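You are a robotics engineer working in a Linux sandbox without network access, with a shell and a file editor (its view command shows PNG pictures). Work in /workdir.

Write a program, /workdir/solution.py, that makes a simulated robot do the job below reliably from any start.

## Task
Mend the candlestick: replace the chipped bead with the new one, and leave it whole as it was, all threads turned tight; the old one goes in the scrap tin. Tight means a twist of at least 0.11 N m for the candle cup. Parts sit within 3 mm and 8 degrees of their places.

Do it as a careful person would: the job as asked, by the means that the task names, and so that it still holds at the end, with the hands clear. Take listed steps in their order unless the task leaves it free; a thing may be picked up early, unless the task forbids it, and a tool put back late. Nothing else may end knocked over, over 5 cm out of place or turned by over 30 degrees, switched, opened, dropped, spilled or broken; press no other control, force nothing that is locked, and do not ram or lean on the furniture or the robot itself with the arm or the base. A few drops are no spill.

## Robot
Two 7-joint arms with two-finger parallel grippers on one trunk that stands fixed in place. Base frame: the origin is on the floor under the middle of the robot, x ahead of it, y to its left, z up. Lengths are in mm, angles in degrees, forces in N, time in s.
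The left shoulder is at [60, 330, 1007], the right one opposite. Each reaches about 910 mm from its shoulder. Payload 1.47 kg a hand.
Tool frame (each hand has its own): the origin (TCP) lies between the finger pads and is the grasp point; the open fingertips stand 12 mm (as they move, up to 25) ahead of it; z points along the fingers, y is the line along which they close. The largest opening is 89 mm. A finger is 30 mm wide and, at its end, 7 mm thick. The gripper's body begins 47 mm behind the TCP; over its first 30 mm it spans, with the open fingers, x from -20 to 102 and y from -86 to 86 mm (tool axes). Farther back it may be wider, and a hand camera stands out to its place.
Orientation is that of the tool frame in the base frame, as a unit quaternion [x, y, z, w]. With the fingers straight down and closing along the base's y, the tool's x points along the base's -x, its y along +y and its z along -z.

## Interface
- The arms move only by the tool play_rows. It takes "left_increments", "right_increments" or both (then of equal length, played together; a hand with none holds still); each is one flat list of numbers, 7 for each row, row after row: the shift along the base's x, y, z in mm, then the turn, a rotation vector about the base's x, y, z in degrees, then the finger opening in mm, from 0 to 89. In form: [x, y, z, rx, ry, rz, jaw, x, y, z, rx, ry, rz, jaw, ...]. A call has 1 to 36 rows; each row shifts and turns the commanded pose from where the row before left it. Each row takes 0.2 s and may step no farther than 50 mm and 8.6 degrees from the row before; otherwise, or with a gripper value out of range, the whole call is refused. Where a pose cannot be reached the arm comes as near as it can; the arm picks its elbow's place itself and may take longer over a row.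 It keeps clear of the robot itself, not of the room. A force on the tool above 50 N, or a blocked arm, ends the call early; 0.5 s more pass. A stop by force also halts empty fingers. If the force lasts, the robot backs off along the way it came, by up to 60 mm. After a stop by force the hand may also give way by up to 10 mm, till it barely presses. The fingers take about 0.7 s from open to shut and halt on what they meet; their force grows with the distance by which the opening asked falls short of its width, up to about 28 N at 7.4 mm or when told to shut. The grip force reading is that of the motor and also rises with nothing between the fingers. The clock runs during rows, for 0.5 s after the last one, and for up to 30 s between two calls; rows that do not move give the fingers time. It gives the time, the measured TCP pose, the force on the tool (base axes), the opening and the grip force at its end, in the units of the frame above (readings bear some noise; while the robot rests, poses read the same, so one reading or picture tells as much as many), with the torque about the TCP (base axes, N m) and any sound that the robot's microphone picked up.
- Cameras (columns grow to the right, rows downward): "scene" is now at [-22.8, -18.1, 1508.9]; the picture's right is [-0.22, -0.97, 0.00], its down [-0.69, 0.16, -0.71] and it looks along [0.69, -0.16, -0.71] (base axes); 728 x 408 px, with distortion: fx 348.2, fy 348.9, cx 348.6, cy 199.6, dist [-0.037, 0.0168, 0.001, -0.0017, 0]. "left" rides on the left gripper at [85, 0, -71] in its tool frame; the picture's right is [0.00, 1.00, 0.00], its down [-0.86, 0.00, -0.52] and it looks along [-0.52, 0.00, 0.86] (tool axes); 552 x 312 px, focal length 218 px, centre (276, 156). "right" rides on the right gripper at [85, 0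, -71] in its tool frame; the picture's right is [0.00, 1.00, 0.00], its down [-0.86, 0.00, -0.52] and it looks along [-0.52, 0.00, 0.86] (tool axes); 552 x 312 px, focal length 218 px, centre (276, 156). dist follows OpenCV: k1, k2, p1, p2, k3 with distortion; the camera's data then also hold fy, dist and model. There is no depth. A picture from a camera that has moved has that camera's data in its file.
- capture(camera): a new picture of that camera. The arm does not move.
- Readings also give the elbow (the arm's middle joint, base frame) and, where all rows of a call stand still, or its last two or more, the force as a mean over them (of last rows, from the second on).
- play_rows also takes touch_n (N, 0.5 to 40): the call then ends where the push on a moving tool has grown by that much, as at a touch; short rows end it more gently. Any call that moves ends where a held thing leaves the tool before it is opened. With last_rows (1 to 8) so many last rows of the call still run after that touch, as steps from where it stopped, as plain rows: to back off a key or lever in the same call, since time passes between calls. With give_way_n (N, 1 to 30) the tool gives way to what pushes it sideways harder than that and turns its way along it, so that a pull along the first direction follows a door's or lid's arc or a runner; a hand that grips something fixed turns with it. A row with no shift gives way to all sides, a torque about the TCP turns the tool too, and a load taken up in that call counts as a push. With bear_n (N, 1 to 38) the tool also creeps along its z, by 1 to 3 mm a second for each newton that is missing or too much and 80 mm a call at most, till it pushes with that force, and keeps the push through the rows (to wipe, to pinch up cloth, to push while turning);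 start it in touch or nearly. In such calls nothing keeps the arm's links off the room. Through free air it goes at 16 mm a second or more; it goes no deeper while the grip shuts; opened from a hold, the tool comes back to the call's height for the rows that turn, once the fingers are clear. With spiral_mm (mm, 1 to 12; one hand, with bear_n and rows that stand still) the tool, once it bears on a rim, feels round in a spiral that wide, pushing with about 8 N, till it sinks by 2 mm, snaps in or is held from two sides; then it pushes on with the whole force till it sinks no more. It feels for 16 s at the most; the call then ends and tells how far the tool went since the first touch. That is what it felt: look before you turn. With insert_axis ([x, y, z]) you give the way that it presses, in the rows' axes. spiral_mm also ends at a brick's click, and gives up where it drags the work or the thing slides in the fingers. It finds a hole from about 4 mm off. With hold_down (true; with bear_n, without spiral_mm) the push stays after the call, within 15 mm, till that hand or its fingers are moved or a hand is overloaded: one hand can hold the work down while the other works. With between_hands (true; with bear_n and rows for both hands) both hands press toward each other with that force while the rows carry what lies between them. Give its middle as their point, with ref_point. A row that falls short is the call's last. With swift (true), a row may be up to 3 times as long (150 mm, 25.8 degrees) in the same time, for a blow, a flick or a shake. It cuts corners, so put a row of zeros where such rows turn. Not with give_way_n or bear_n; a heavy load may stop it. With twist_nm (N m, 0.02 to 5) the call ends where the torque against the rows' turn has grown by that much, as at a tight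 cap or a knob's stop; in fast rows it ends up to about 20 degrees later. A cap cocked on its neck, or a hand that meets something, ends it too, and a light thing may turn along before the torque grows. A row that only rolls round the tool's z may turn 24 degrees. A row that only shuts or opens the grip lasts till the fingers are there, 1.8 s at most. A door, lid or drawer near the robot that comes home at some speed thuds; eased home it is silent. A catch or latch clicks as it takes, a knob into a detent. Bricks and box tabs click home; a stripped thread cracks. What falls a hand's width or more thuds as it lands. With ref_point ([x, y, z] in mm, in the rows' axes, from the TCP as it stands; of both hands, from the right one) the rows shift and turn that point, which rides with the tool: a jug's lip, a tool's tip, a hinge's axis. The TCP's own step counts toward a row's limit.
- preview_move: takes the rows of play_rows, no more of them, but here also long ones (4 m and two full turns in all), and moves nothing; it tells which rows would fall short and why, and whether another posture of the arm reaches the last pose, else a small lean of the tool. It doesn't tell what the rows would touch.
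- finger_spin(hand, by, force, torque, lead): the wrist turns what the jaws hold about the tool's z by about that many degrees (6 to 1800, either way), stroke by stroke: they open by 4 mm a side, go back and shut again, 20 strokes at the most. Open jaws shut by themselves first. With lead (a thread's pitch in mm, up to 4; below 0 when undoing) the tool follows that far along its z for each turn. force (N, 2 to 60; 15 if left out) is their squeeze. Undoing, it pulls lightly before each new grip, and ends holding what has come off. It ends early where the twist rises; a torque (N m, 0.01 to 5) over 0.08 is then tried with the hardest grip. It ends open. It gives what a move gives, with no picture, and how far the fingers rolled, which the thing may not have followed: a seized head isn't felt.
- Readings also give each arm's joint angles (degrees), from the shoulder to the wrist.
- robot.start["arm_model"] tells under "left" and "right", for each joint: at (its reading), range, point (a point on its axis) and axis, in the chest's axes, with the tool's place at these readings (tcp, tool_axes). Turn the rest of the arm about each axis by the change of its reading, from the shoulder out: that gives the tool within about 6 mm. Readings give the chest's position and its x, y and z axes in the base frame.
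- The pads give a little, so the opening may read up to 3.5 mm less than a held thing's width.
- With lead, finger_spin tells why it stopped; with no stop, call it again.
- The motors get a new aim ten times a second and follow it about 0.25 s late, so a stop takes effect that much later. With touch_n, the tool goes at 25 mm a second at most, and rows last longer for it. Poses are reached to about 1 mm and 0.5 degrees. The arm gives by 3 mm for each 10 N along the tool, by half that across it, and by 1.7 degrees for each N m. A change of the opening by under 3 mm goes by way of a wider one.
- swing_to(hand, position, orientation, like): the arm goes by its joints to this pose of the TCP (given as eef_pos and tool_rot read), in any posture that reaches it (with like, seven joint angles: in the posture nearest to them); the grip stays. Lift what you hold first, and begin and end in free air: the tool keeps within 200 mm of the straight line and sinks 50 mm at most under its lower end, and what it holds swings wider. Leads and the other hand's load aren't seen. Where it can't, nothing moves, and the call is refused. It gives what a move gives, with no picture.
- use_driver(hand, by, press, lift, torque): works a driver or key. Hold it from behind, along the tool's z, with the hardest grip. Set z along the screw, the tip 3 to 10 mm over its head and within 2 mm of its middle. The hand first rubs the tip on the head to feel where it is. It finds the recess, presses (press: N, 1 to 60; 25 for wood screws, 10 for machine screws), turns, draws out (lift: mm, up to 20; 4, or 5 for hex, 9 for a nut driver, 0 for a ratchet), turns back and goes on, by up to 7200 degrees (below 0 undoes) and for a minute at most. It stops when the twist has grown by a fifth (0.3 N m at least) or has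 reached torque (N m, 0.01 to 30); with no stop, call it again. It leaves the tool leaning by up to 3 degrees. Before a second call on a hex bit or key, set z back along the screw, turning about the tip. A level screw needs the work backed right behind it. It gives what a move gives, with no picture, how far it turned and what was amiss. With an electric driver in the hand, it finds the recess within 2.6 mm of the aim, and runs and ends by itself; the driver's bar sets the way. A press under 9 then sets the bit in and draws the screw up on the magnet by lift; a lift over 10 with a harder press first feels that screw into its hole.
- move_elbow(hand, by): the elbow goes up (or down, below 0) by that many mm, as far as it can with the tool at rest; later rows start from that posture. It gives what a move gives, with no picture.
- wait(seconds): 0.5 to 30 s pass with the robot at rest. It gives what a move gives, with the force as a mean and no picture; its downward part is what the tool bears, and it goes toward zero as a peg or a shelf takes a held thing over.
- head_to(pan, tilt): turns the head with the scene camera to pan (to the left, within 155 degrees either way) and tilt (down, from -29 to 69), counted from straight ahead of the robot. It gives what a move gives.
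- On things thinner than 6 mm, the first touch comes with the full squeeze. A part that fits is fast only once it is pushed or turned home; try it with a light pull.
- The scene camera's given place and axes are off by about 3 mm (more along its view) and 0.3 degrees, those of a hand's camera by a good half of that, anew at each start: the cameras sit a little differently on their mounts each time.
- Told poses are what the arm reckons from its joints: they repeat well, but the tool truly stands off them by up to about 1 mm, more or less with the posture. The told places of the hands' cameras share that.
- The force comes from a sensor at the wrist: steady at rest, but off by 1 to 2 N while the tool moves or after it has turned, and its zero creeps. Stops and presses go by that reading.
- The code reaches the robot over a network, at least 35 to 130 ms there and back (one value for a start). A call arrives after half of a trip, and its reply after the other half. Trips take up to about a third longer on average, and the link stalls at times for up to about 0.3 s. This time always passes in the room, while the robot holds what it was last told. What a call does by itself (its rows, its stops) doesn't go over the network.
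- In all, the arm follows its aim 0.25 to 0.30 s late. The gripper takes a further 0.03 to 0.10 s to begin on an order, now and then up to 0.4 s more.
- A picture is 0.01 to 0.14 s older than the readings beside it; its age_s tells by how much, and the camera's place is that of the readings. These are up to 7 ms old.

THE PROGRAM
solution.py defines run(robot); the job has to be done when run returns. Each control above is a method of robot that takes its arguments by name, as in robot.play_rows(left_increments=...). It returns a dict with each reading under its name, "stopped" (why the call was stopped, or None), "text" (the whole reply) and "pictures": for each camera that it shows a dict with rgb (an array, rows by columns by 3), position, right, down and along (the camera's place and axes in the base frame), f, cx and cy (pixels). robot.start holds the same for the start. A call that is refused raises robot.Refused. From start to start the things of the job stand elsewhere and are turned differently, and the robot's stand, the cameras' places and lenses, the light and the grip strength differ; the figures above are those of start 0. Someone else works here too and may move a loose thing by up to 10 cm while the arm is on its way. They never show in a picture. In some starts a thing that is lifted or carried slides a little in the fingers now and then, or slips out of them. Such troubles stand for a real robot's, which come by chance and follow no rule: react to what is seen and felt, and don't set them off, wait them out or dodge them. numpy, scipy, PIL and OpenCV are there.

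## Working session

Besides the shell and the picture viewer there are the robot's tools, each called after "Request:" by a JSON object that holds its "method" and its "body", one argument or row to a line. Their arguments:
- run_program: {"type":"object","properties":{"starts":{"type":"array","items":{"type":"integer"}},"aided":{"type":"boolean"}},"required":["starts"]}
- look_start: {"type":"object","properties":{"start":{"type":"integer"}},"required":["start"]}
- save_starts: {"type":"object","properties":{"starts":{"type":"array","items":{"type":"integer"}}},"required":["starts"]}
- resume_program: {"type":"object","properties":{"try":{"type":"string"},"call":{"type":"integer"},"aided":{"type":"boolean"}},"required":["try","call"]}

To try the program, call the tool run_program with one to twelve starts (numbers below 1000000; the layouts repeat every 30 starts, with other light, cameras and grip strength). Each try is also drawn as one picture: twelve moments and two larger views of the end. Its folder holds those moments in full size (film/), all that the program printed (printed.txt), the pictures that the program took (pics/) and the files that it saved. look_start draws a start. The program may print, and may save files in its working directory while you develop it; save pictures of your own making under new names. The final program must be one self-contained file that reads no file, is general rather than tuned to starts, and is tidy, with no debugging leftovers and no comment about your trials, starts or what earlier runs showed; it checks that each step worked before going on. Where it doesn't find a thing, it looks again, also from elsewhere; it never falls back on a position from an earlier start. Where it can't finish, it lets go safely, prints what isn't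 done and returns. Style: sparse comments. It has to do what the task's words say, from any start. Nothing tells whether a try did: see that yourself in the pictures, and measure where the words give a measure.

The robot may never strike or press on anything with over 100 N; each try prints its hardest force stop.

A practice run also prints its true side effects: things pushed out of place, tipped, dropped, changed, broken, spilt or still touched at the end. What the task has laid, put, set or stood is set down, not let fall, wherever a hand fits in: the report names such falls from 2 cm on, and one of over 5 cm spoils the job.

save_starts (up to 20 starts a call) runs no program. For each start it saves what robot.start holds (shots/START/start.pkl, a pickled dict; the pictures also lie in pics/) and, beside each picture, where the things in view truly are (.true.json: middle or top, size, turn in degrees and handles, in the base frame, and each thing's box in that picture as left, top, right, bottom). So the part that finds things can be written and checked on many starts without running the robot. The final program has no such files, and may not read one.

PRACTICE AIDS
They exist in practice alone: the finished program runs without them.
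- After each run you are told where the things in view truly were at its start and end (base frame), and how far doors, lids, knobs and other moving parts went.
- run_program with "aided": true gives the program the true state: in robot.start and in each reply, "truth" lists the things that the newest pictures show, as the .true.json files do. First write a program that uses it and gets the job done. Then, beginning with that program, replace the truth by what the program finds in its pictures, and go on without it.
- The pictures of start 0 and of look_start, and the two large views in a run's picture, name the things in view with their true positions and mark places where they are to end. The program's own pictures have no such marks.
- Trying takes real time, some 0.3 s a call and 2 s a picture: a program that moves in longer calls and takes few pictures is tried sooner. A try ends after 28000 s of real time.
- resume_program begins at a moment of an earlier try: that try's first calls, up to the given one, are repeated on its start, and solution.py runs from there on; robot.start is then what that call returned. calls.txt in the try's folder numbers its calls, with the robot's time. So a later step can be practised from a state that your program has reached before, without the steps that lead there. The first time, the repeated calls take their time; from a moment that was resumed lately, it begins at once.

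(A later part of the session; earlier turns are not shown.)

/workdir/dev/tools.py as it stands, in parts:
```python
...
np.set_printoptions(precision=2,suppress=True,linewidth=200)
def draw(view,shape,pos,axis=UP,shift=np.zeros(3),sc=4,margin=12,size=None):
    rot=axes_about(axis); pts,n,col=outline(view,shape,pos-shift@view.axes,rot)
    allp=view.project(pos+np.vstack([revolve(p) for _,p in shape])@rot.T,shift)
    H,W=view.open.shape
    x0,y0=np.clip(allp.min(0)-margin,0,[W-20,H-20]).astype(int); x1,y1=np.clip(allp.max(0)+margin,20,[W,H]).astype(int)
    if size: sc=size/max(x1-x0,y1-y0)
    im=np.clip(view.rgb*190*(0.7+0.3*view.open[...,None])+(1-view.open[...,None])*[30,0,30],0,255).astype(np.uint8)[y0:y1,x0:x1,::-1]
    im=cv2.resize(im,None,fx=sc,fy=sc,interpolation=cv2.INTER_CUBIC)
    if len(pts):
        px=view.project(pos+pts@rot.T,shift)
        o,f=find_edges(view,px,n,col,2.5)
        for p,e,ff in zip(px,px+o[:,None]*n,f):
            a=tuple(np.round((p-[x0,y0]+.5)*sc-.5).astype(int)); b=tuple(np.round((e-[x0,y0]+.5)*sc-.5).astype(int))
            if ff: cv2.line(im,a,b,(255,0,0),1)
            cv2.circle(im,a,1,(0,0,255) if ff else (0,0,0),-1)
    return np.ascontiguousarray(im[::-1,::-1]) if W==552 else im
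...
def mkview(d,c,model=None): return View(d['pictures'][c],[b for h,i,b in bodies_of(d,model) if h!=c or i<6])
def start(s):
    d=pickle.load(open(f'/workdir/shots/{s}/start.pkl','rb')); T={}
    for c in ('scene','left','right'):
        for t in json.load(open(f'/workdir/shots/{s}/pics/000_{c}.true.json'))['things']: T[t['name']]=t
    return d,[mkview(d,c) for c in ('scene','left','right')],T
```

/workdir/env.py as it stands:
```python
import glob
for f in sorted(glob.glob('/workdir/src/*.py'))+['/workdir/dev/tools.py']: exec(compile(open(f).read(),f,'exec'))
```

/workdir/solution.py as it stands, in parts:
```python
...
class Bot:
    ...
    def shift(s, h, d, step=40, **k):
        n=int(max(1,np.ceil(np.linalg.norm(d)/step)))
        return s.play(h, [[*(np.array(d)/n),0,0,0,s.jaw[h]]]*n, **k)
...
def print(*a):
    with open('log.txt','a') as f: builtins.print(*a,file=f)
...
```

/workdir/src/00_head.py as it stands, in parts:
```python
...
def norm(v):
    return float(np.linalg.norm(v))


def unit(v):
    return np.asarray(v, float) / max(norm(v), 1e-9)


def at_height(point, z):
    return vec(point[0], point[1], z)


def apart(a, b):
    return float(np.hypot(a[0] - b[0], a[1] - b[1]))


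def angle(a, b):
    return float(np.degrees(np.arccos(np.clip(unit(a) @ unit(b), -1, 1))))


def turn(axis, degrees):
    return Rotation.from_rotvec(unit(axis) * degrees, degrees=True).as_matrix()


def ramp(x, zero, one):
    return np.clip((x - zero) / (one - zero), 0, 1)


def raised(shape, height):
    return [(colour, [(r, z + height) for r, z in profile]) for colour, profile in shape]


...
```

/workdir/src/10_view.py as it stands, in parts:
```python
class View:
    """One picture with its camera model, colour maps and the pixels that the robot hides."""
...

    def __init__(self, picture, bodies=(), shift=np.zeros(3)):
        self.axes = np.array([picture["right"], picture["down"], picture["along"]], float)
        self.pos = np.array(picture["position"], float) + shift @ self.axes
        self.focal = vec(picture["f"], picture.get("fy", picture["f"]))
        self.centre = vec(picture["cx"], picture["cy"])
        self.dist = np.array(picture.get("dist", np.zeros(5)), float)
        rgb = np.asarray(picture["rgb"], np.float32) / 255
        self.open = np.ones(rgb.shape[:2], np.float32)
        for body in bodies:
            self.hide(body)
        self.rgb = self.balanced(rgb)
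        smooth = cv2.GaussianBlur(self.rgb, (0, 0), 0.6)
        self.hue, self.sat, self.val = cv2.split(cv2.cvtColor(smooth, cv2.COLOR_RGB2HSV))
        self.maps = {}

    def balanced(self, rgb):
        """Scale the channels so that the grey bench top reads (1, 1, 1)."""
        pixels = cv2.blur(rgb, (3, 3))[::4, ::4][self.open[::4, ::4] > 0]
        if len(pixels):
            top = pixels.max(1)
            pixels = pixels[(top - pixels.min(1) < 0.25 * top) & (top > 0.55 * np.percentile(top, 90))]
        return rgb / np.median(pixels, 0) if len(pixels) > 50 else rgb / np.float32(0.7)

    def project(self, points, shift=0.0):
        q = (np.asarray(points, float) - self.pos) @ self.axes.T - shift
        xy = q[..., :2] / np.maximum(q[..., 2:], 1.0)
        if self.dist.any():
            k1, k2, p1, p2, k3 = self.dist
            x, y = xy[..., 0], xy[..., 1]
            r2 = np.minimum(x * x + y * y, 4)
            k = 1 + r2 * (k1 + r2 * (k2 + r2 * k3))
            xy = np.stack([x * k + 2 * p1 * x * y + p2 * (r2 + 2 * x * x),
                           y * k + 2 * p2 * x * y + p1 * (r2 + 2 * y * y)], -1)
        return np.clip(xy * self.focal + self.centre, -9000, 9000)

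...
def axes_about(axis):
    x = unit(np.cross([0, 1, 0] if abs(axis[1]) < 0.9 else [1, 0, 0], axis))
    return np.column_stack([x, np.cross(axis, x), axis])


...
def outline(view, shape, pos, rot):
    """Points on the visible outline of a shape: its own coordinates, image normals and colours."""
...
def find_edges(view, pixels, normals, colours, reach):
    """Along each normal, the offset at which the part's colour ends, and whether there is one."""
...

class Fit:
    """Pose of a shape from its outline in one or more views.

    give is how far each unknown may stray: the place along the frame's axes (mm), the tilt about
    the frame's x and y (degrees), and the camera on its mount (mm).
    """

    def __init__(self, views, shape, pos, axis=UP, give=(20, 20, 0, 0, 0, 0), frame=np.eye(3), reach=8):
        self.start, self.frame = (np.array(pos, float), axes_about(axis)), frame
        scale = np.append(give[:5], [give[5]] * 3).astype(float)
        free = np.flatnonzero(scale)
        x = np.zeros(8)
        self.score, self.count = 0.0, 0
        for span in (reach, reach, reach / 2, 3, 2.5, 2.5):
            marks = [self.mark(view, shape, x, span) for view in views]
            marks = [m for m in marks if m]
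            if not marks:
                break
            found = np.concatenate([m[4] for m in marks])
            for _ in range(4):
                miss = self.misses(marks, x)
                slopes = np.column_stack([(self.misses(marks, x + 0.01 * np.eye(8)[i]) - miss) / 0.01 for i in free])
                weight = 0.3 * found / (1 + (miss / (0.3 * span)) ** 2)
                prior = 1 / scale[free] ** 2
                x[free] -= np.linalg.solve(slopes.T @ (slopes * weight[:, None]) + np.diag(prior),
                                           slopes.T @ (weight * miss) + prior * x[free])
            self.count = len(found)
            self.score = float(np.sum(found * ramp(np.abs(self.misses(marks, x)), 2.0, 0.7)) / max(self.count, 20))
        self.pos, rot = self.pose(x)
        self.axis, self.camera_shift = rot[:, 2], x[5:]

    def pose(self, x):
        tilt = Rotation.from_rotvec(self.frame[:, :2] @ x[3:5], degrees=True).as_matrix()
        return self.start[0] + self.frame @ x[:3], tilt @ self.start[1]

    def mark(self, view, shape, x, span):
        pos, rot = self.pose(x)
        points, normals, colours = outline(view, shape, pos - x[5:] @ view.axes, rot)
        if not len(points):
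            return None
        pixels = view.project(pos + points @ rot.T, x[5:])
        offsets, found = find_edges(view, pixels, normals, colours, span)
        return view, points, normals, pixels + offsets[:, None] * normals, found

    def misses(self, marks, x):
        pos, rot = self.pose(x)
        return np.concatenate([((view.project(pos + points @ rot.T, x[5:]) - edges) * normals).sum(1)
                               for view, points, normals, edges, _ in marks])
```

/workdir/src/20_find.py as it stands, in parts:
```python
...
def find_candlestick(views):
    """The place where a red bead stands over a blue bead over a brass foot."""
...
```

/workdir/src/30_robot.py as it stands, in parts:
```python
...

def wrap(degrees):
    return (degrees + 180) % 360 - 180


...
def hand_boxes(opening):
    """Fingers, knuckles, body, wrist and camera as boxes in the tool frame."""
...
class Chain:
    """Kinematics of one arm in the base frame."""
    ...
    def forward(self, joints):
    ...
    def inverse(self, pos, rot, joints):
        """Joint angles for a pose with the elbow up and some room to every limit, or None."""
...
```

View /workdir/v/m.png

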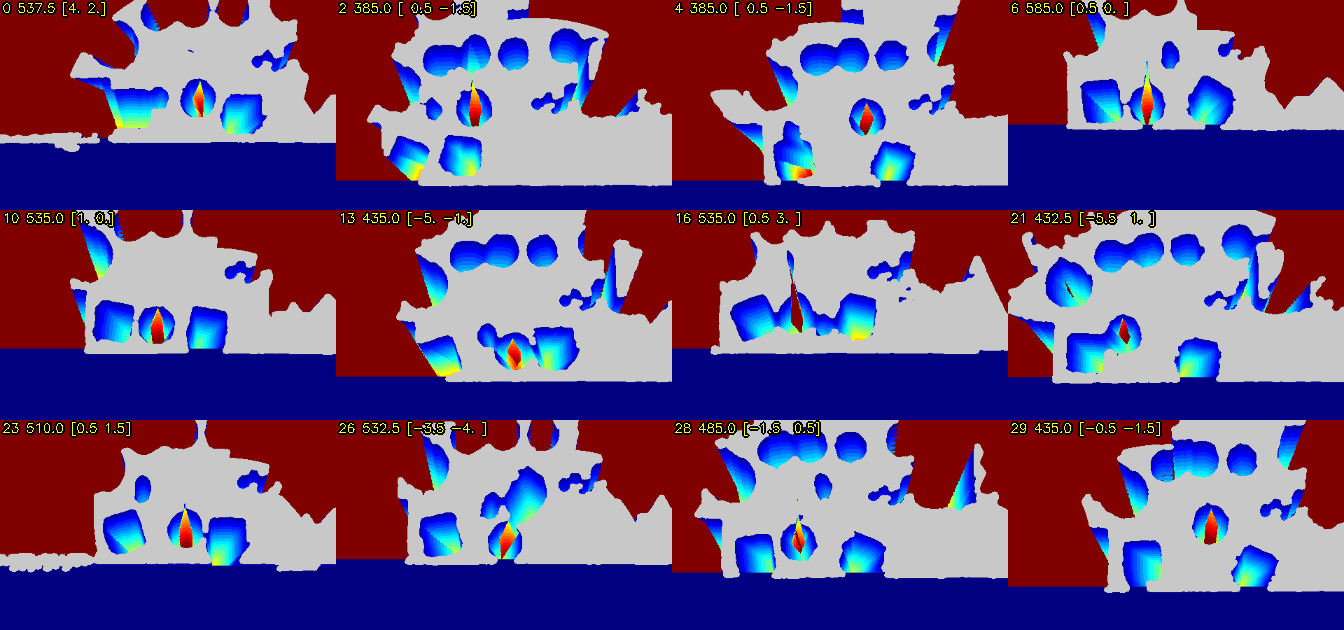

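```bash
cd /workdir; python3 - <<'E'
s=open('src/30_robot.py').read()
a=s.index('def wrap')
s='''class Trouble(Exception):
    """A step did not work."""


class Lost(Trouble):
    """A part is not where it was thought to be."""


class Pose:
    """A tool pose with a level closing line: the camera toward yaw, the fingers swung that way by pitch."""

    def __init__(self, pos, yaw, pitch=0.0):
        self.pos, self.yaw, self.pitch = np.array(pos, float), yaw, pitch
        (cy, cp), (sy, sp) = np.cos(np.radians([yaw, pitch])), np.sin(np.radians([yaw, pitch]))
        self.rot = vec([cy * cp, sy, cy * sp], [sy * cp, -cy, sy * sp], [sp, 0, -cp])

    def moved(self, shift):
        return Pose(self.pos + shift, self.yaw, self.pitch)


def heading(v):
    return float(np.degrees(np.arctan2(v[1], v[0])))


'''+s[a:]
s+='''class Hand:
    """One arm: its readings, its moves and the part that it holds."""

    STRETCH = 647

    def __init__(self, rig, side):
        self.rig, self.side, self.sign = rig, side, SIDES[side]
        self.chain = Chain(rig.state["arm_model"][side], np.array(rig.state["chest position"]), rig.state["chest axes"])
        self.shoulder = self.chain.points[0]
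        self.camera = np.zeros(6)
        self.jaw = 89.0
        self.part = None

    def read(self, name):
        return np.array(self.rig.state[f"{self.side}_{name}"], float)

    @property
    def pos(self):
        return self.read("eef_pos")

    @property
    def rot(self):
        return Rotation.from_quat(self.read("tool_rot")).as_matrix()

    @property
    def pose(self):
        rot = self.rot
        return Pose(self.pos, heading(rot[:, 1]) + 90, float(np.degrees(np.arctan2(rot[2, 0], -rot[2, 2]))))

    @property
    def width(self):
        return float(self.read("grip_width"))

    def bearing(self, pos):
        return heading(pos - self.shoulder)

    def roll(self, pose):
        """The pose's yaw counted from the middle of the wrist's range."""
        return wrap(pose.yaw - self.bearing(pose.pos))

    def stretch(self, pose):
        z = pose.rot[:, 2]
        out = pose.pos - 247 * z - self.shoulder
        return norm(out - 76 * unit(out - z * (out @ z)))

    def posture(self, pose):
        seed = [-self.sign * self.bearing(pose.pos), 25, 0, 85, 0, 70 - pose.pitch, self.sign * self.roll(pose)]
        return self.chain.inverse(pose.pos, pose.rot, seed)

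    def bodies(self, own_camera):
        """Convex pieces of this arm that may hide something from a camera."""
        pos, rot = self.pos, self.rot
        pieces = [pos + box(*b) @ rot.T for b in hand_boxes(self.width)]
        if own_camera:
            return pieces[:6]
        points = self.chain.forward(self.read("joint angles"))[2]
        joints, cube = [points[1], points[3], points[5], pos - 250 * rot[:, 2]], box(*[(-55, 55)] * 3)
        return pieces + [np.vstack([a + cube, b + cube]) for a, b in zip(joints, joints[1:])]

    def play(self, rows, **options):
        """Play rows of shifts and turns; tell whether something ended them early."""
        for first in range(0, len(rows), 36):
            flat = [float(v) for row in rows[first:first + 36] for v in (*row, self.jaw)]
            stopped = self.rig.call("play_rows", **{f"{self.side}_increments": flat}, **options)["stopped"]
            if self.part and self.width < self.part.width / 2:
                part, self.part = self.part, None
                part.place = None
                raise Lost(f"the {part.name} slipped out of the fingers")
            if stopped:
                return True
        return False

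    def rows_through(self, poses, step):
        rows, last, rot = [], self.pose, self.rot
        for pose in poses:
            distance, tilt = norm(pose.pos - last.pos), pose.pitch - last.pitch
            spin = self.roll(pose) + self.bearing(pose.pos) - self.roll(last) - self.bearing(last.pos)
            upright = max(abs(pose.pitch), abs(last.pitch)) < 1.2
            count = int(np.ceil(max(distance / step, np.hypot(spin, tilt) / (20 if upright else 7), 0.5)))
            for share in np.arange(1, count + 1) / count:
                target = Pose(pose.pos, last.yaw + share * spin, last.pitch + share * tilt).rot
                if upright:
                    target = turn(UP, spin / count) @ rot
                rows.append([*(pose.pos - last.pos) / count, *Rotation.from_matrix(target @ rot.T).as_rotvec(degrees=True)])
                rot = target
            last = pose
        return rows + [[0, 0, 0, *Rotation.from_matrix(last.rot @ rot.T).as_rotvec(degrees=True)]]

    def go(self, *poses, step=36):
        """Move through free air."""
        self.play(self.rows_through(poses, step))
        if norm(self.pos - poses[-1].pos) > 12 or angle(self.rot[:, 0], poses[-1].rot[:, 0]) > 6:
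            raise Trouble(f"the {self.side} hand did not get to its aim")

    def settle(self, pose, within=0.3):
        for _ in range(5):
            if apart(self.pos, pose.pos) < within and abs(self.pos[2] - pose.pos[2]) < 1.2:
                return
            self.play([[*(pose.pos - self.pos), 0, 0, 0]])

    def slide(self, shift, step, **options):
        count = int(np.ceil(max(norm(shift) / step, 0.5)))
        return self.play([[*np.divide(shift, count), 0, 0, 0]] * count, **options)

    def feel(self, shift, step=1.5, push=3.0):
        """Shift until something resists; a stop counts once it repeats at the same place."""
        goal = self.pos + shift
        for _ in range(6):
            before = self.pos
            if not self.slide(unit(shift) * max((goal - before) @ unit(shift), 1), step, touch_n=push):
                return False
            if norm(self.pos - before) < 1:
                break
            step = min(step, 2)
        return True

    def grip(self, opening):
        self.jaw = float(np.clip(opening, 0, 89))
        self.play([[0] * 6])

    def release(self, gap=14):
        self.part = None
        self.grip(self.width + gap)


class Rig:
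    """The robot with its newest readings."""

    def __init__(self, robot):
        self.robot, self.state = robot, dict(robot.start)
        self.hands = {side: Hand(self, side) for side in SIDES}

    def call(self, name, **arguments):
        reply = getattr(self.robot, name)(**arguments)
        self.state.update(reply)
        return reply

    def view(self, camera, picture):
        bodies = [body for side, hand in self.hands.items() for body in hand.bodies(side == camera)]
        return View(picture, bodies, self.hands[camera].camera if camera in self.hands else np.zeros(6))

    def look(self, camera):
        return self.view(camera, self.call("capture", camera=camera)["pictures"][camera])


'''
open('src/30_robot.py','w').write(s)

s=open('src/10_view.py').read()
s=s.replace('''    def __init__(self, picture, bodies=(), shift=np.zeros(3)):
        self.axes = np.array([picture["right"], picture["down"], picture["along"]], float)
        self.pos = np.array(picture["position"], float) + shift @ self.axes
''','''    def __init__(self, picture, bodies=(), mount=np.zeros(6)):
        self.told = np.array(picture["position"], float), vec(picture["right"], picture["down"], picture["along"])
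        self.remount(mount)
''')
s=s.replace('''    def balanced(''','''    def remount(self, mount):
        """Shift (mm) and turn (degrees) the camera from its told place, along its own axes."""
        pos, axes = self.told
        self.mount = np.array(mount)
        self.pos = pos + mount[:3] @ axes
        self.axes = Rotation.from_rotvec(mount[3:], degrees=True).as_matrix().T @ axes

    def balanced(''')
s=s.replace('''    def project(self, points, shift=0.0):
        q = (np.asarray(points, float) - self.pos) @ self.axes.T - shift''','''    def project(self, points):
        q = (np.asarray(points, float) - self.pos) @ self.axes.T''')
a=s.index('class Fit')
s=s[:a]+'''class Fit:
    """Pose of a shape from its outline in one or more views.

    shift (mm) and tilt (degrees) tell how far it may stray along and about the frame's axes.
    With calibrate, the camera's seat on its mount is fitted too.
    """

    def __init__(self, views, shape, pos, axis=UP, shift=(20, 20, 0), tilt=(0, 0), frame=np.eye(3), reach=8,
                 calibrate=False):
        self.views, self.frame, self.calibrate = views, frame, calibrate
        self.start = np.array(pos, float), axes_about(axis)
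        scale = np.concatenate([shift, tilt, calibrate * vec(1.5, 1.5, 1.5, 0.15, 0.15, 0.15)])
        free = np.flatnonzero(scale)
        x = np.zeros(len(scale))
        self.score = 0.0
        for span in (reach, reach, max(reach / 2, 2.5), 2.5, 2.5):
            pos, rot = self.pose(x)
            marks = [mark for mark in (self.mark(view, shape, pos, rot, span) for view in views) if mark]
            if not marks:
                break
            found = np.concatenate([mark[4] for mark in marks])
            for _ in range(3):
                miss = self.misses(marks, x)
                slopes = np.column_stack([self.misses(marks, x + 0.01 * e) - miss for e in np.eye(len(x))[free]]) / 0.01
                weight = 0.5 * found / (1 + (miss / (0.3 * span)) ** 2)
                prior = 1 / scale[free] ** 2
                x[free] -= np.linalg.solve(slopes.T @ (slopes * weight[:, None]) + np.diag(prior),
                                           slopes.T @ (weight * miss) + prior * x[free])
            self.score = float(np.sum(found * ramp(np.abs(self.misses(marks, x)), 2.2, 0.8)) / max(len(found), 20))
        self.pos, rot = self.pose(x)
        self.axis = rot[:, 2]

    def pose(self, x):
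        if self.calibrate:
            for view in self.views:
                view.remount(x[5:])
        tilt = Rotation.from_rotvec(self.frame[:, :2] @ x[3:5], degrees=True).as_matrix()
        return self.start[0] + self.frame @ x[:3], tilt @ self.start[1]

    @staticmethod
    def mark(view, shape, pos, rot, span):
        points, normals, colours = outline(view, shape, pos, rot)
        if not len(points):
            return None
        pixels = view.project(pos + points @ rot.T)
        offsets, found = find_edges(view, pixels, normals, colours, span)
        return view, points, normals, pixels + offsets[:, None] * normals, found

    def misses(self, marks, x):
        pos, rot = self.pose(x)
        return np.concatenate([((view.project(pos + points @ rot.T) - edges) * normals).sum(1)
                               for view, points, normals, edges, _ in marks])


'''
open('src/10_view.py','w').write(s)
s=open('dev/tools.py').read()
s=s.replace(',shift=np.zeros(3)','').replace('pos-shift@view.axes','pos').replace('@rot.T,shift)','@rot.T)')
s+='''
def shots(run):
    """views saved by the tracer"""
    out={}
    st=pickle.load(open(f'{run}/start.pkl','rb'))
    for f in sorted(glob.glob(f'{run}/p[0-9]*.pkl')):
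        d=pickle.load(open(f,'rb')); d['pictures']={d['camera']:d['pic']}
        out[int(f.split('/p')[-1][:-4])]=d; d['view']=lambda d=d: mkview(d,d['camera'],st['arm_model'])
    return out
def truth(d,name):
    for t in d.get('truth') or []:
        if t['name']==name: return t
'''
open('dev/tools.py','w').write(s)
E
cat > dev/trace.py <<'E'


# ---- development tracer (not part of the final program)
import pickle, time, traceback
np.set_printoptions(precision=1, suppress=True, linewidth=250)
def LOG(*a):
    with open('log.txt', 'a') as f: print(*a, file=f)
NAMES = {'candlestick foot': 'foot', 'candle cup': 'cup', 'brass drip dish': 'dish', 'chipped bead': 'old', 'new bead': 'new', 'scrap tin': 'tin'}
class Traced:
    def __init__(s, robot):
        s.robot, s.start, s.Refused, s.n, s.seen = robot, robot.start, robot.Refused, 0, {}
        s.state = dict(robot.start)
        pickle.dump(dict(robot.start), open('start.pkl', 'wb'))
    def __getattr__(s, name):
        def f(**k):
            try: r = getattr(s.robot, name)(**k)
            except s.Refused as e:
                LOG('   REFUSED', name, e); raise
            s.n += 1; s.state.update(r)
            h = k.get('hand') or next((x for x in SIDES if x + '_increments' in k), None)
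            line = f"  {s.n} {s.state['time']} {name[:5]}"
            if name == 'capture':
                line += ' ' + k['camera']
                pickle.dump({**{a: b for a, b in s.state.items() if a not in ('pictures', 'arm_model')}, 'camera': k['camera'], 'pic': r['pictures'][k['camera']]}, open(f'p{s.n:03d}.pkl', 'wb'))
            elif h and h + '_eef_pos' in r:
                rows = np.reshape(k.get(h + '_increments', [0] * 7), (-1, 7))
                e = Rotation.from_matrix(Rotation.from_quat(r[h + '_tool_rot']).as_matrix() @ np.diag([1., -1, -1])).as_euler('ZYX', degrees=True)
                line += f" {h[0]} n{len(rows)} d{rows.sum(0)[[0, 1, 2, 5]]} j{rows[-1, 6]:.0f} " + ' '.join(f'{a[:5]}={b}' for a, b in k.items() if not isinstance(b, (list, str)))
                line += f" -> {r[h + '_eef_pos']} {e} F{r[h + '_wrist_force']} T{r[h + '_ft_torque'][2]} w{r[h + '_grip_width']} q{np.round(r[h + '_joint angles']).astype(int)}"
            extra = [l[:110] for l in r['text'].split('\n') if not l.startswith(('left_', 'right_', 'left joints', 'right joints', 'chest', 'head', 'time', 'pictures'))]
            if name != 'capture' and extra: line += ' !' + ' '.join('TOUCH' + l[14:17] if 'force on the tool changed' in l else l for l in extra)
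            for t in r.get('truth') or []:
                if t['name'] in NAMES:
                    v = (*map(int, t['centre']), int(t.get('yaw', 0)), int(t['tilt']))
                    if s.seen.get(t['name']) != v:
                        s.seen[t['name']] = v; line += f" <{NAMES[t['name']]} {' '.join(map(str, v))}>"
            LOG(' '.join(line.replace(',', '').replace('[ ', '[').split()))
            return r
        return f
def _brief(v):
    if isinstance(v, Pose): return f'Pose({v.pos} {v.yaw:.0f} {v.pitch:.0f})'
    if isinstance(v, Fit): return f'Fit({v.pos} ax{100 * v.axis} s{v.score:.2f})'
    if isinstance(v, (list, tuple)): return '[' + ' '.join(_brief(x) for x in v[:5]) + ']'
    if isinstance(v, float): return f'{v:.2f}'
    if isinstance(v, View): return 'view'
    if callable(v): return getattr(v, '__name__', 'f')
    return str(getattr(v, 'name', getattr(v, 'side', v)))
def _wrap(cls, name):
    inner = getattr(cls, name)
    def f(self, *a, **k):
        LOG('>', name, *map(_brief, a)); t = time.process_time()
        try: r = inner(self, *a, **k)
        except Exception as e:
            LOG('<', name, 'RAISED', repr(e)); raise
        if r is not None: LOG('<', name, _brief(r), f'cpu {time.process_time() - t:.1f}')
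        return r
    f.__name__ = name
    setattr(cls, name, f)
if 'Job' in globals():
    for _n, _f in list(vars(Job).items()):
        if type(_f).__name__ == 'function' and not _n.startswith('_') and _n not in ('heights', 'known_heights', 'risk', 'pose_cost', 'stack', 'grasp_pose', 'carry_pose', 'hover', 'best_pose', 'grasps', 'seat', 'grasp_for', 'arm_risk', 'on_rod', 'poses_for', 'lay_poses','spot_for_hand'): _wrap(Job, _n)
_fit = Fit.__init__
def _f2(self, views, *a, **k):
    _fit(self, views, *a, **k)
    if not getattr(Fit, 'quiet', False): LOG('   fit', len(views), _brief(self), np.round(views[0].mount, 2).tolist() if self.calibrate else '')
Fit.__init__ = _f2
_run = run
def run(robot):
    try: _run(Traced(robot))
    except Exception:
        LOG(traceback.format_exc()); print('CRASH', traceback.format_exc()[-600:])
E
cat > dev/e8.py <<'E'
def run(robot):
    rig=Rig(robot)
    views=[rig.view(c,p) for c,p in robot.start['pictures'].items()]
    for hand in rig.hands.values():
        pose=Pose(hand.shoulder+[430,0,130],-90*hand.sign)
        rig.call('swing_to',hand=hand.side,position=pose.pos.tolist(),orientation=Rotation.from_matrix(pose.rot).as_quat().tolist(),like=hand.posture(pose).tolist())
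    views.append(rig.look('scene'))
    c=find_candlestick(views)
    hand=min(rig.hands.values(),key=lambda h:apart(h.shoulder,c))
    S=FOOT+LOWER_BEADS+[(None,p) for _,p in raised(BEAD,125)]+raised(DISH,147.5)+raised(CUP,169)
    a=hand.bearing(c); vs=[]
    for i,r in enumerate((-120,0,120)):
        p=Pose(at_height(c,975),a+r*hand.sign)
        hand.go(*([p.moved(-60*unit(at_height(c-hand.shoulder,0))+20*UP)] if i==0 else []),p)
        vs.append(rig.look(hand.side)); c=Fit(vs,S,c,calibrate=True,reach=12).pos
    rig.call('wait',seconds=1); rig.look(hand.side)
    for r in (120,0,-120):
        p=Pose(at_height(c,949),a+r*hand.sign); hand.go(p); hand.settle(p); rig.look(hand.side)
    nb=np.array([t for t in robot.start['truth'] if t['name']=='new bead'][0]['centre'])
    hand.go(p.moved(26*UP))
    if hand.side=='right':
        hand.go(Pose(hand.shoulder+[430,0,130],-90*hand.sign)); hand=rig.hands['left']
    y=heading(nb-c)
    if abs(hand.roll(Pose(nb,y)))<125 and hand.stretch(Pose(at_height(nb,975),y))<645 and apart(nb,c)>125:
        hand.jaw=62
        hand.go(Pose(at_height(nb,975),y-35),Pose(nb+85*UP,y-35)); rig.look('left')
        hand.go(Pose(nb+50*UP,y+35)); rig.look('left')
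        hand.go(Pose(nb+12*UP,y+35)); rig.look('left')
E
cat src/*.py dev/e8.py dev/trace.py > solution.py
```

```text
(no output)
```

Request:
{"method": "run_program", "body": {
  "starts": [0,1,3,14,22,23],
  "aided": true
}}

```text
start 0: the program ran to its end; ended at 37 s after 34 calls; force stops 0; side effects: none; picture: runs/011_start0/film.png
truly, at the start (base frame, mm): candlestick foot middle [691.0, -62.0, 839.0], turned -129.0 degrees; large blue bead middle [691.0, -62.0, 801.0], turned -129.0 degrees; large yellow bead middle [691.0, -62.0, 823.0], turned -129.0 degrees; large red bead middle [691.0, -62.0, 843.0], turned -129.0 degrees; large yellow bead middle [691.0, -62.0, 863.0], turned -129.0 degrees; new bead middle [701.0, 72.0, 775.0], turned 107.0 degrees; brass drip dish middle [691.0, -62.0, 907.0], turned -129.0 degrees; candle cup middle [691.0, -62.0, 929.0], turned -129.0 degrees; chipped bead middle [691.0, -62.0, 885.0], turned -129.0 degrees; stick scrap top [648.0, -217.0, 764.0], turned -88.0 degrees
truly, at the end (base frame, mm): candlestick foot middle [691.0, -62.0, 839.0], turned -129.0 degrees; large blue bead middle [691.0, -62.0, 801.0], turned -129.0 degrees; large yellow bead middle [691.0, -62.0, 823.0], turned -129.0 degrees; large red bead middle [691.0, -62.0, 843.0], turned -129.0 degrees; large yellow bead middle [691.0, -62.0, 863.0], turned -129.0 degrees; new bead middle [701.0, 72.0, 775.0], turned 107.0 degrees; brass drip dish middle [691.0, -62.0, 907.0], turned -129.0 degrees; candle cup middle [691.0, -62.0, 929.0], turned -129.0 degrees; chipped bead middle [691.0, -62.0, 885.0], turned -129.0 degrees; stick scrap top [648.0, -217.0, 764.0], turned -88.0 degrees; candlestick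 leaflet middle [664.0, 460.0, 893.0], turned -88.0 degrees; scrap tin middle [648.0, -217.0, 774.0], turned -88.0 degrees; spare bead tray middle [661.0, 174.0, 766.0], turned -90.0 degrees

start 1: the program ran to its end; ended at 33 s after 29 calls; force stops 0; side effects: none; picture: runs/011_start1/film.png
truly, at the start (base frame, mm): candlestick foot middle [531.0, 173.0, 839.0], turned -134.0 degrees; large blue bead middle [531.0, 173.0, 801.0], turned -134.0 degrees; large yellow bead middle [531.0, 173.0, 823.0], turned -134.0 degrees; large red bead middle [531.0, 173.0, 843.0], turned -134.0 degrees; large yellow bead middle [531.0, 173.0, 863.0], turned -134.0 degrees; new bead middle [658.0, 182.0, 775.0], turned 34.0 degrees; brass drip dish middle [531.0, 173.0, 907.0], turned -134.0 degrees; candle cup middle [531.0, 173.0, 929.0], turned -134.0 degrees; chipped bead middle [531.0, 173.0, 885.0], turned -134.0 degrees; stick scrap top [604.0, 28.0, 764.0], turned -173.0 degrees; scrap tin middle [604.0, 28.0, 774.0], turned -173.0 degrees; spare bead tray middle [512.0, 327.0, 766.0], turned -96.0 degrees; candlestick leaflet middle [567.0, 633.0, 893.0], turned -93.0 degrees; polished cabochon stone middle [725.0, -120.0, 765.0], turned -90.0 degrees
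truly, at the end (base frame, mm): candlestick foot middle [531.0, 173.0, 839.0], turned -134.0 degrees; large blue bead middle [531.0, 173.0, 801.0], turned -134.0 degrees; large yellow bead middle [531.0, 173.0, 823.0], turned -134.0 degrees; large red bead middle [531.0, 173.0, 843.0], turned -134.0 degrees; large yellow bead middle [531.0, 173.0, 863.0], turned -134.0 degrees; new bead middle [658.0, 182.0, 775.0], turned 34.0 degrees; brass drip dish middle [531.0, 173.0, 907.0], turned -134.0 degrees; candle cup middle [531.0, 173.0, 929.0], turned -134.0 degrees; chipped bead middle [531.0, 173.0, 885.0], turned -134.0 degrees; stick scrap top [604.0, 28.0, 764.0], turned -173.0 degrees; spare bead tray middle [512.0, 327.0, 766.0], turned -96.0 degrees; scrap tin middle [604.0, 28.0, 774.0], turned -173.0 degrees; small flowered vase middle [749.0, 353.0, 789.0], turned -150.0 degrees; glue tube cap middle [728.0, 391.0, 770.0], turned -49.0 degrees; glue tube cap middle [745.0, 385.0, 770.0], turned -48.0 degrees; tape measure rewind button middle [802.0, 384.0, 802.0], slid to -0.0 (shut 0.0, open 1.0)
truly, parts that move: kitchen scale tare button slides from 0 (shut) to 2 (open) mm: -0 at the start, -0 to -0 on the way, -0 at the end; tape measure rewind button slides from 0 (shut) to 1 (open) mm: -0 at the start, -0 to -0 on the way, -0 at the end
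CRASH .side}_increments": flat}, **options)["stopped"]
              ~~~~~~~~~~~~~^^^^^^^^^^^^^^^^^^^^^^^^^^^^^^^^^^^^^^^^^^^^^^^^^^^^^^^^^^^^^
  File "solution.py", line 608, in call
    reply = getattr(self.robot, name)(**arguments)
  File "solution.py", line 663, in f
    try: r = getattr(s.robot, name)(**k)
             ~~~~~~~~~~~~~~~~~~~~~~^^^^^
           ~~~~~~~~~~~~^^
Refused: row 1 steps farther than a row can; nothing moved

start 3: the program ran to its end; ended at 29 s after 27 calls; force stops 0; side effects: none; picture: runs/011_start3/film.png
truly, at the start (base frame, mm): candlestick foot middle [638.0, 80.0, 839.0], turned -83.0 degrees; large blue bead middle [638.0, 80.0, 801.0], turned -83.0 degrees; large yellow bead middle [638.0, 80.0, 823.0], turned -83.0 degrees; large red bead middle [638.0, 80.0, 843.0], turned -83.0 degrees; large yellow bead middle [638.0, 80.0, 863.0], turned -83.0 degrees; new bead middle [632.0, 205.0, 775.0], turned 72.0 degrees; brass drip dish middle [638.0, 80.0, 907.0], turned -83.0 degrees; candle cup middle [638.0, 80.0, 929.0], turned -83.0 degrees; chipped bead middle [638.0, 80.0, 885.0], turned -83.0 degrees; stick scrap top [552.0, -68.0, 764.0], turned -96.0 degrees; scrap tin middle [552.0, -68.0, 774.0], turned -96.0 degrees
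truly, at the end (base frame, mm): candlestick foot middle [638.0, 80.0, 839.0], turned -83.0 degrees; large blue bead middle [638.0, 80.0, 801.0], turned -83.0 degrees; large yellow bead middle [638.0, 80.0, 823.0], turned -83.0 degrees; large red bead middle [638.0, 80.0, 843.0], turned -83.0 degrees; large yellow bead middle [638.0, 80.0, 863.0], turned -83.0 degrees; new bead middle [632.0, 205.0, 775.0], turned 72.0 degrees; brass drip dish middle [638.0, 80.0, 907.0], turned -83.0 degrees; candle cup middle [638.0, 80.0, 929.0], turned -83.0 degrees; chipped bead middle [638.0, 80.0, 885.0], turned -83.0 degrees; stick scrap top [552.0, -68.0, 764.0], turned -96.0 degrees; scrap tin middle [552.0, -68.0, 774.0], turned -96.0 degrees; polished cabochon stone middle [725.0, -120.0, 765.0], turned -90.0 degrees; polished cabochon stone middle [750.0, -160.0, 765.0], turned -90.0 degrees; spare bead tray middle [515.0, 317.0, 766.0], turned -80.0 degrees; green and gold bead strand middle [903.0, 103.0, 764.0]; small flowered vase middle [749.0, 353.0, 789.0], turned -150.0 degrees

start 14: the program ran to its end; ended at 30 s after 29 calls; force stops 0; side effects: none; picture: runs/011_start14/film.png
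truly, at the start (base frame, mm): candlestick foot middle [522.0, 86.0, 839.0], turned -57.0 degrees; large blue bead middle [522.0, 86.0, 801.0], turned -57.0 degrees; large yellow bead middle [522.0, 86.0, 823.0], turned -57.0 degrees; large red bead middle [522.0, 86.0, 843.0], turned -57.0 degrees; large yellow bead middle [522.0, 86.0, 863.0], turned -57.0 degrees; new bead middle [685.0, 87.0, 775.0], turned 60.0 degrees; brass drip dish middle [522.0, 86.0, 907.0], turned -57.0 degrees; candle cup middle [522.0, 86.0, 929.0], turned -57.0 degrees; chipped bead middle [522.0, 86.0, 885.0], turned -57.0 degrees; stick scrap top [541.0, -80.0, 764.0], turned -84.0 degrees; scrap tin middle [541.0, -80.0, 774.0], turned -84.0 degrees; spare bead tray middle [560.0, 331.0, 766.0], turned -103.0 degrees
truly, at the end (base frame, mm): candlestick foot middle [522.0, 86.0, 839.0], turned -57.0 degrees; large blue bead middle [522.0, 86.0, 801.0], turned -57.0 degrees; large yellow bead middle [522.0, 86.0, 823.0], turned -57.0 degrees; large red bead middle [522.0, 86.0, 843.0], turned -57.0 degrees; large yellow bead middle [522.0, 86.0, 863.0], turned -57.0 degrees; new bead middle [685.0, 87.0, 775.0], turned 60.0 degrees; brass drip dish middle [522.0, 86.0, 907.0], turned -57.0 degrees; candle cup middle [522.0, 86.0, 929.0], turned -57.0 degrees; chipped bead middle [522.0, 86.0, 885.0], turned -57.0 degrees; stick scrap top [541.0, -80.0, 764.0], turned -84.0 degrees; scrap tin middle [541.0, -80.0, 774.0], turned -84.0 degrees; spare bead tray middle [560.0, 331.0, 766.0], turned -103.0 degrees; polished cabochon stone middle [725.0, -120.0, 765.0], turned -90.0 degrees; polished cabochon stone middle [750.0, -160.0, 765.0], turned -90.0 degrees; small flowered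 vase middle [749.0, 353.0, 789.0], turned -150.0 degrees; round medallion blank middle [720.0, -205.0, 762.0], turned -90.0 degrees
truly, parts that move: kitchen scale tare button slides from 0 (shut) to 2 (open) mm: -0 at the start, -0 to -0 on the way, -0 at the end
CRASH .side}_increments": flat}, **options)["stopped"]
              ~~~~~~~~~~~~~^^^^^^^^^^^^^^^^^^^^^^^^^^^^^^^^^^^^^^^^^^^^^^^^^^^^^^^^^^^^^
  File "solution.py", line 608, in call
    reply = getattr(self.robot, name)(**arguments)
  File "solution.py", line 663, in f
    try: r = getattr(s.robot, name)(**k)
             ~~~~~~~~~~~~~~~~~~~~~~^^^^^
           ~~~~~~~~~~~~^^
Refused: row 1 steps farther than a row can; nothing moved

start 22: the program ran to its end; ended at 36 s after 33 calls; force stops 0; side effects: none; picture: runs/011_start22/film.png
truly, at the start (base frame, mm): candlestick foot middle [544.0, -47.0, 839.0], turned -83.0 degrees; large blue bead middle [544.0, -47.0, 801.0], turned -83.0 degrees; large yellow bead middle [544.0, -47.0, 823.0], turned -83.0 degrees; large red bead middle [544.0, -47.0, 843.0], turned -83.0 degrees; large yellow bead middle [544.0, -47.0, 863.0], turned -83.0 degrees; new bead middle [641.0, 77.0, 775.0], turned 157.0 degrees; brass drip dish middle [544.0, -47.0, 907.0], turned -83.0 degrees; candle cup middle [544.0, -47.0, 929.0], turned -83.0 degrees; chipped bead middle [544.0, -47.0, 885.0], turned -83.0 degrees; stick scrap top [539.0, -230.0, 764.0], turned -101.0 degrees; scrap tin middle [539.0, -230.0, 774.0], turned -101.0 degrees; spare bead tray middle [529.0, 197.0, 766.0], turned -93.0 degrees
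truly, at the end (base frame, mm): candlestick foot middle [544.0, -47.0, 839.0], turned -83.0 degrees; large blue bead middle [544.0, -47.0, 801.0], turned -83.0 degrees; large yellow bead middle [544.0, -47.0, 823.0], turned -83.0 degrees; large red bead middle [544.0, -47.0, 843.0], turned -83.0 degrees; large yellow bead middle [544.0, -47.0, 863.0], turned -83.0 degrees; new bead middle [641.0, 77.0, 775.0], turned 157.0 degrees; brass drip dish middle [544.0, -47.0, 907.0], turned -83.0 degrees; candle cup middle [544.0, -47.0, 929.0], turned -83.0 degrees; chipped bead middle [544.0, -47.0, 885.0], turned -83.0 degrees; stick scrap top [539.0, -230.0, 764.0], turned -101.0 degrees; candlestick leaflet middle [553.0, 486.0, 893.0], turned -91.0 degrees; scrap tin middle [539.0, -230.0, 774.0], turned -101.0 degrees; spare bead tray middle [529.0, 197.0, 766.0], turned -93.0 degrees; round medallion blank middle [720.0, -355.0, 762.0], turned -90.0 degrees; polished cabochon stone middle [725.0, -270.0, 765.0], turned -90.0 degrees
CRASH .side}_increments": flat}, **options)["stopped"]
              ~~~~~~~~~~~~~^^^^^^^^^^^^^^^^^^^^^^^^^^^^^^^^^^^^^^^^^^^^^^^^^^^^^^^^^^^^^
  File "solution.py", line 608, in call
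    reply = getattr(self.robot, name)(**arguments)
  File "solution.py", line 663, in f
    try: r = getattr(s.robot, name)(**k)
             ~~~~~~~~~~~~~~~~~~~~~~^^^^^
           ~~~~~~~~~~~~^^
Refused: row 1 steps farther than a row can; nothing moved

start 23: the program ran to its end; ended at 33 s after 30 calls; force stops 0; side effects: none; picture: runs/011_start23/film.png
truly, at the start (base frame, mm): candlestick foot middle [657.0, -14.0, 839.0], turned -105.0 degrees; large blue bead middle [657.0, -14.0, 801.0], turned -105.0 degrees; large yellow bead middle [657.0, -14.0, 823.0], turned -105.0 degrees; large red bead middle [657.0, -14.0, 843.0], turned -105.0 degrees; large yellow bead middle [657.0, -14.0, 863.0], turned -105.0 degrees; new bead middle [798.0, 136.0, 775.0], turned 134.0 degrees; brass drip dish middle [657.0, -14.0, 907.0], turned -105.0 degrees; candle cup middle [657.0, -14.0, 929.0], turned -105.0 degrees; chipped bead middle [657.0, -14.0, 885.0], turned -105.0 degrees; stick scrap top [620.0, -164.0, 764.0], turned -89.0 degrees; scrap tin middle [620.0, -164.0, 774.0], turned -89.0 degrees; spare bead tray middle [650.0, 203.0, 766.0], turned -71.0 degrees
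truly, at the end (base frame, mm): candlestick foot middle [657.0, -14.0, 839.0], turned -105.0 degrees; large blue bead middle [657.0, -14.0, 801.0], turned -105.0 degrees; large yellow bead middle [657.0, -14.0, 823.0], turned -105.0 degrees; large red bead middle [657.0, -14.0, 843.0], turned -105.0 degrees; large yellow bead middle [657.0, -14.0, 863.0], turned -105.0 degrees; new bead middle [798.0, 136.0, 775.0], turned 134.0 degrees; brass drip dish middle [657.0, -14.0, 907.0], turned -105.0 degrees; candle cup middle [657.0, -14.0, 929.0], turned -105.0 degrees; chipped bead middle [657.0, -14.0, 885.0], turned -105.0 degrees; stick scrap top [620.0, -164.0, 764.0], turned -89.0 degrees; candlestick leaflet middle [673.0, 518.0, 893.0], turned -90.0 degrees; scrap tin middle [620.0, -164.0, 774.0], turned -89.0 degrees; spare bead tray middle [650.0, 203.0, 766.0], turned -71.0 degrees
```

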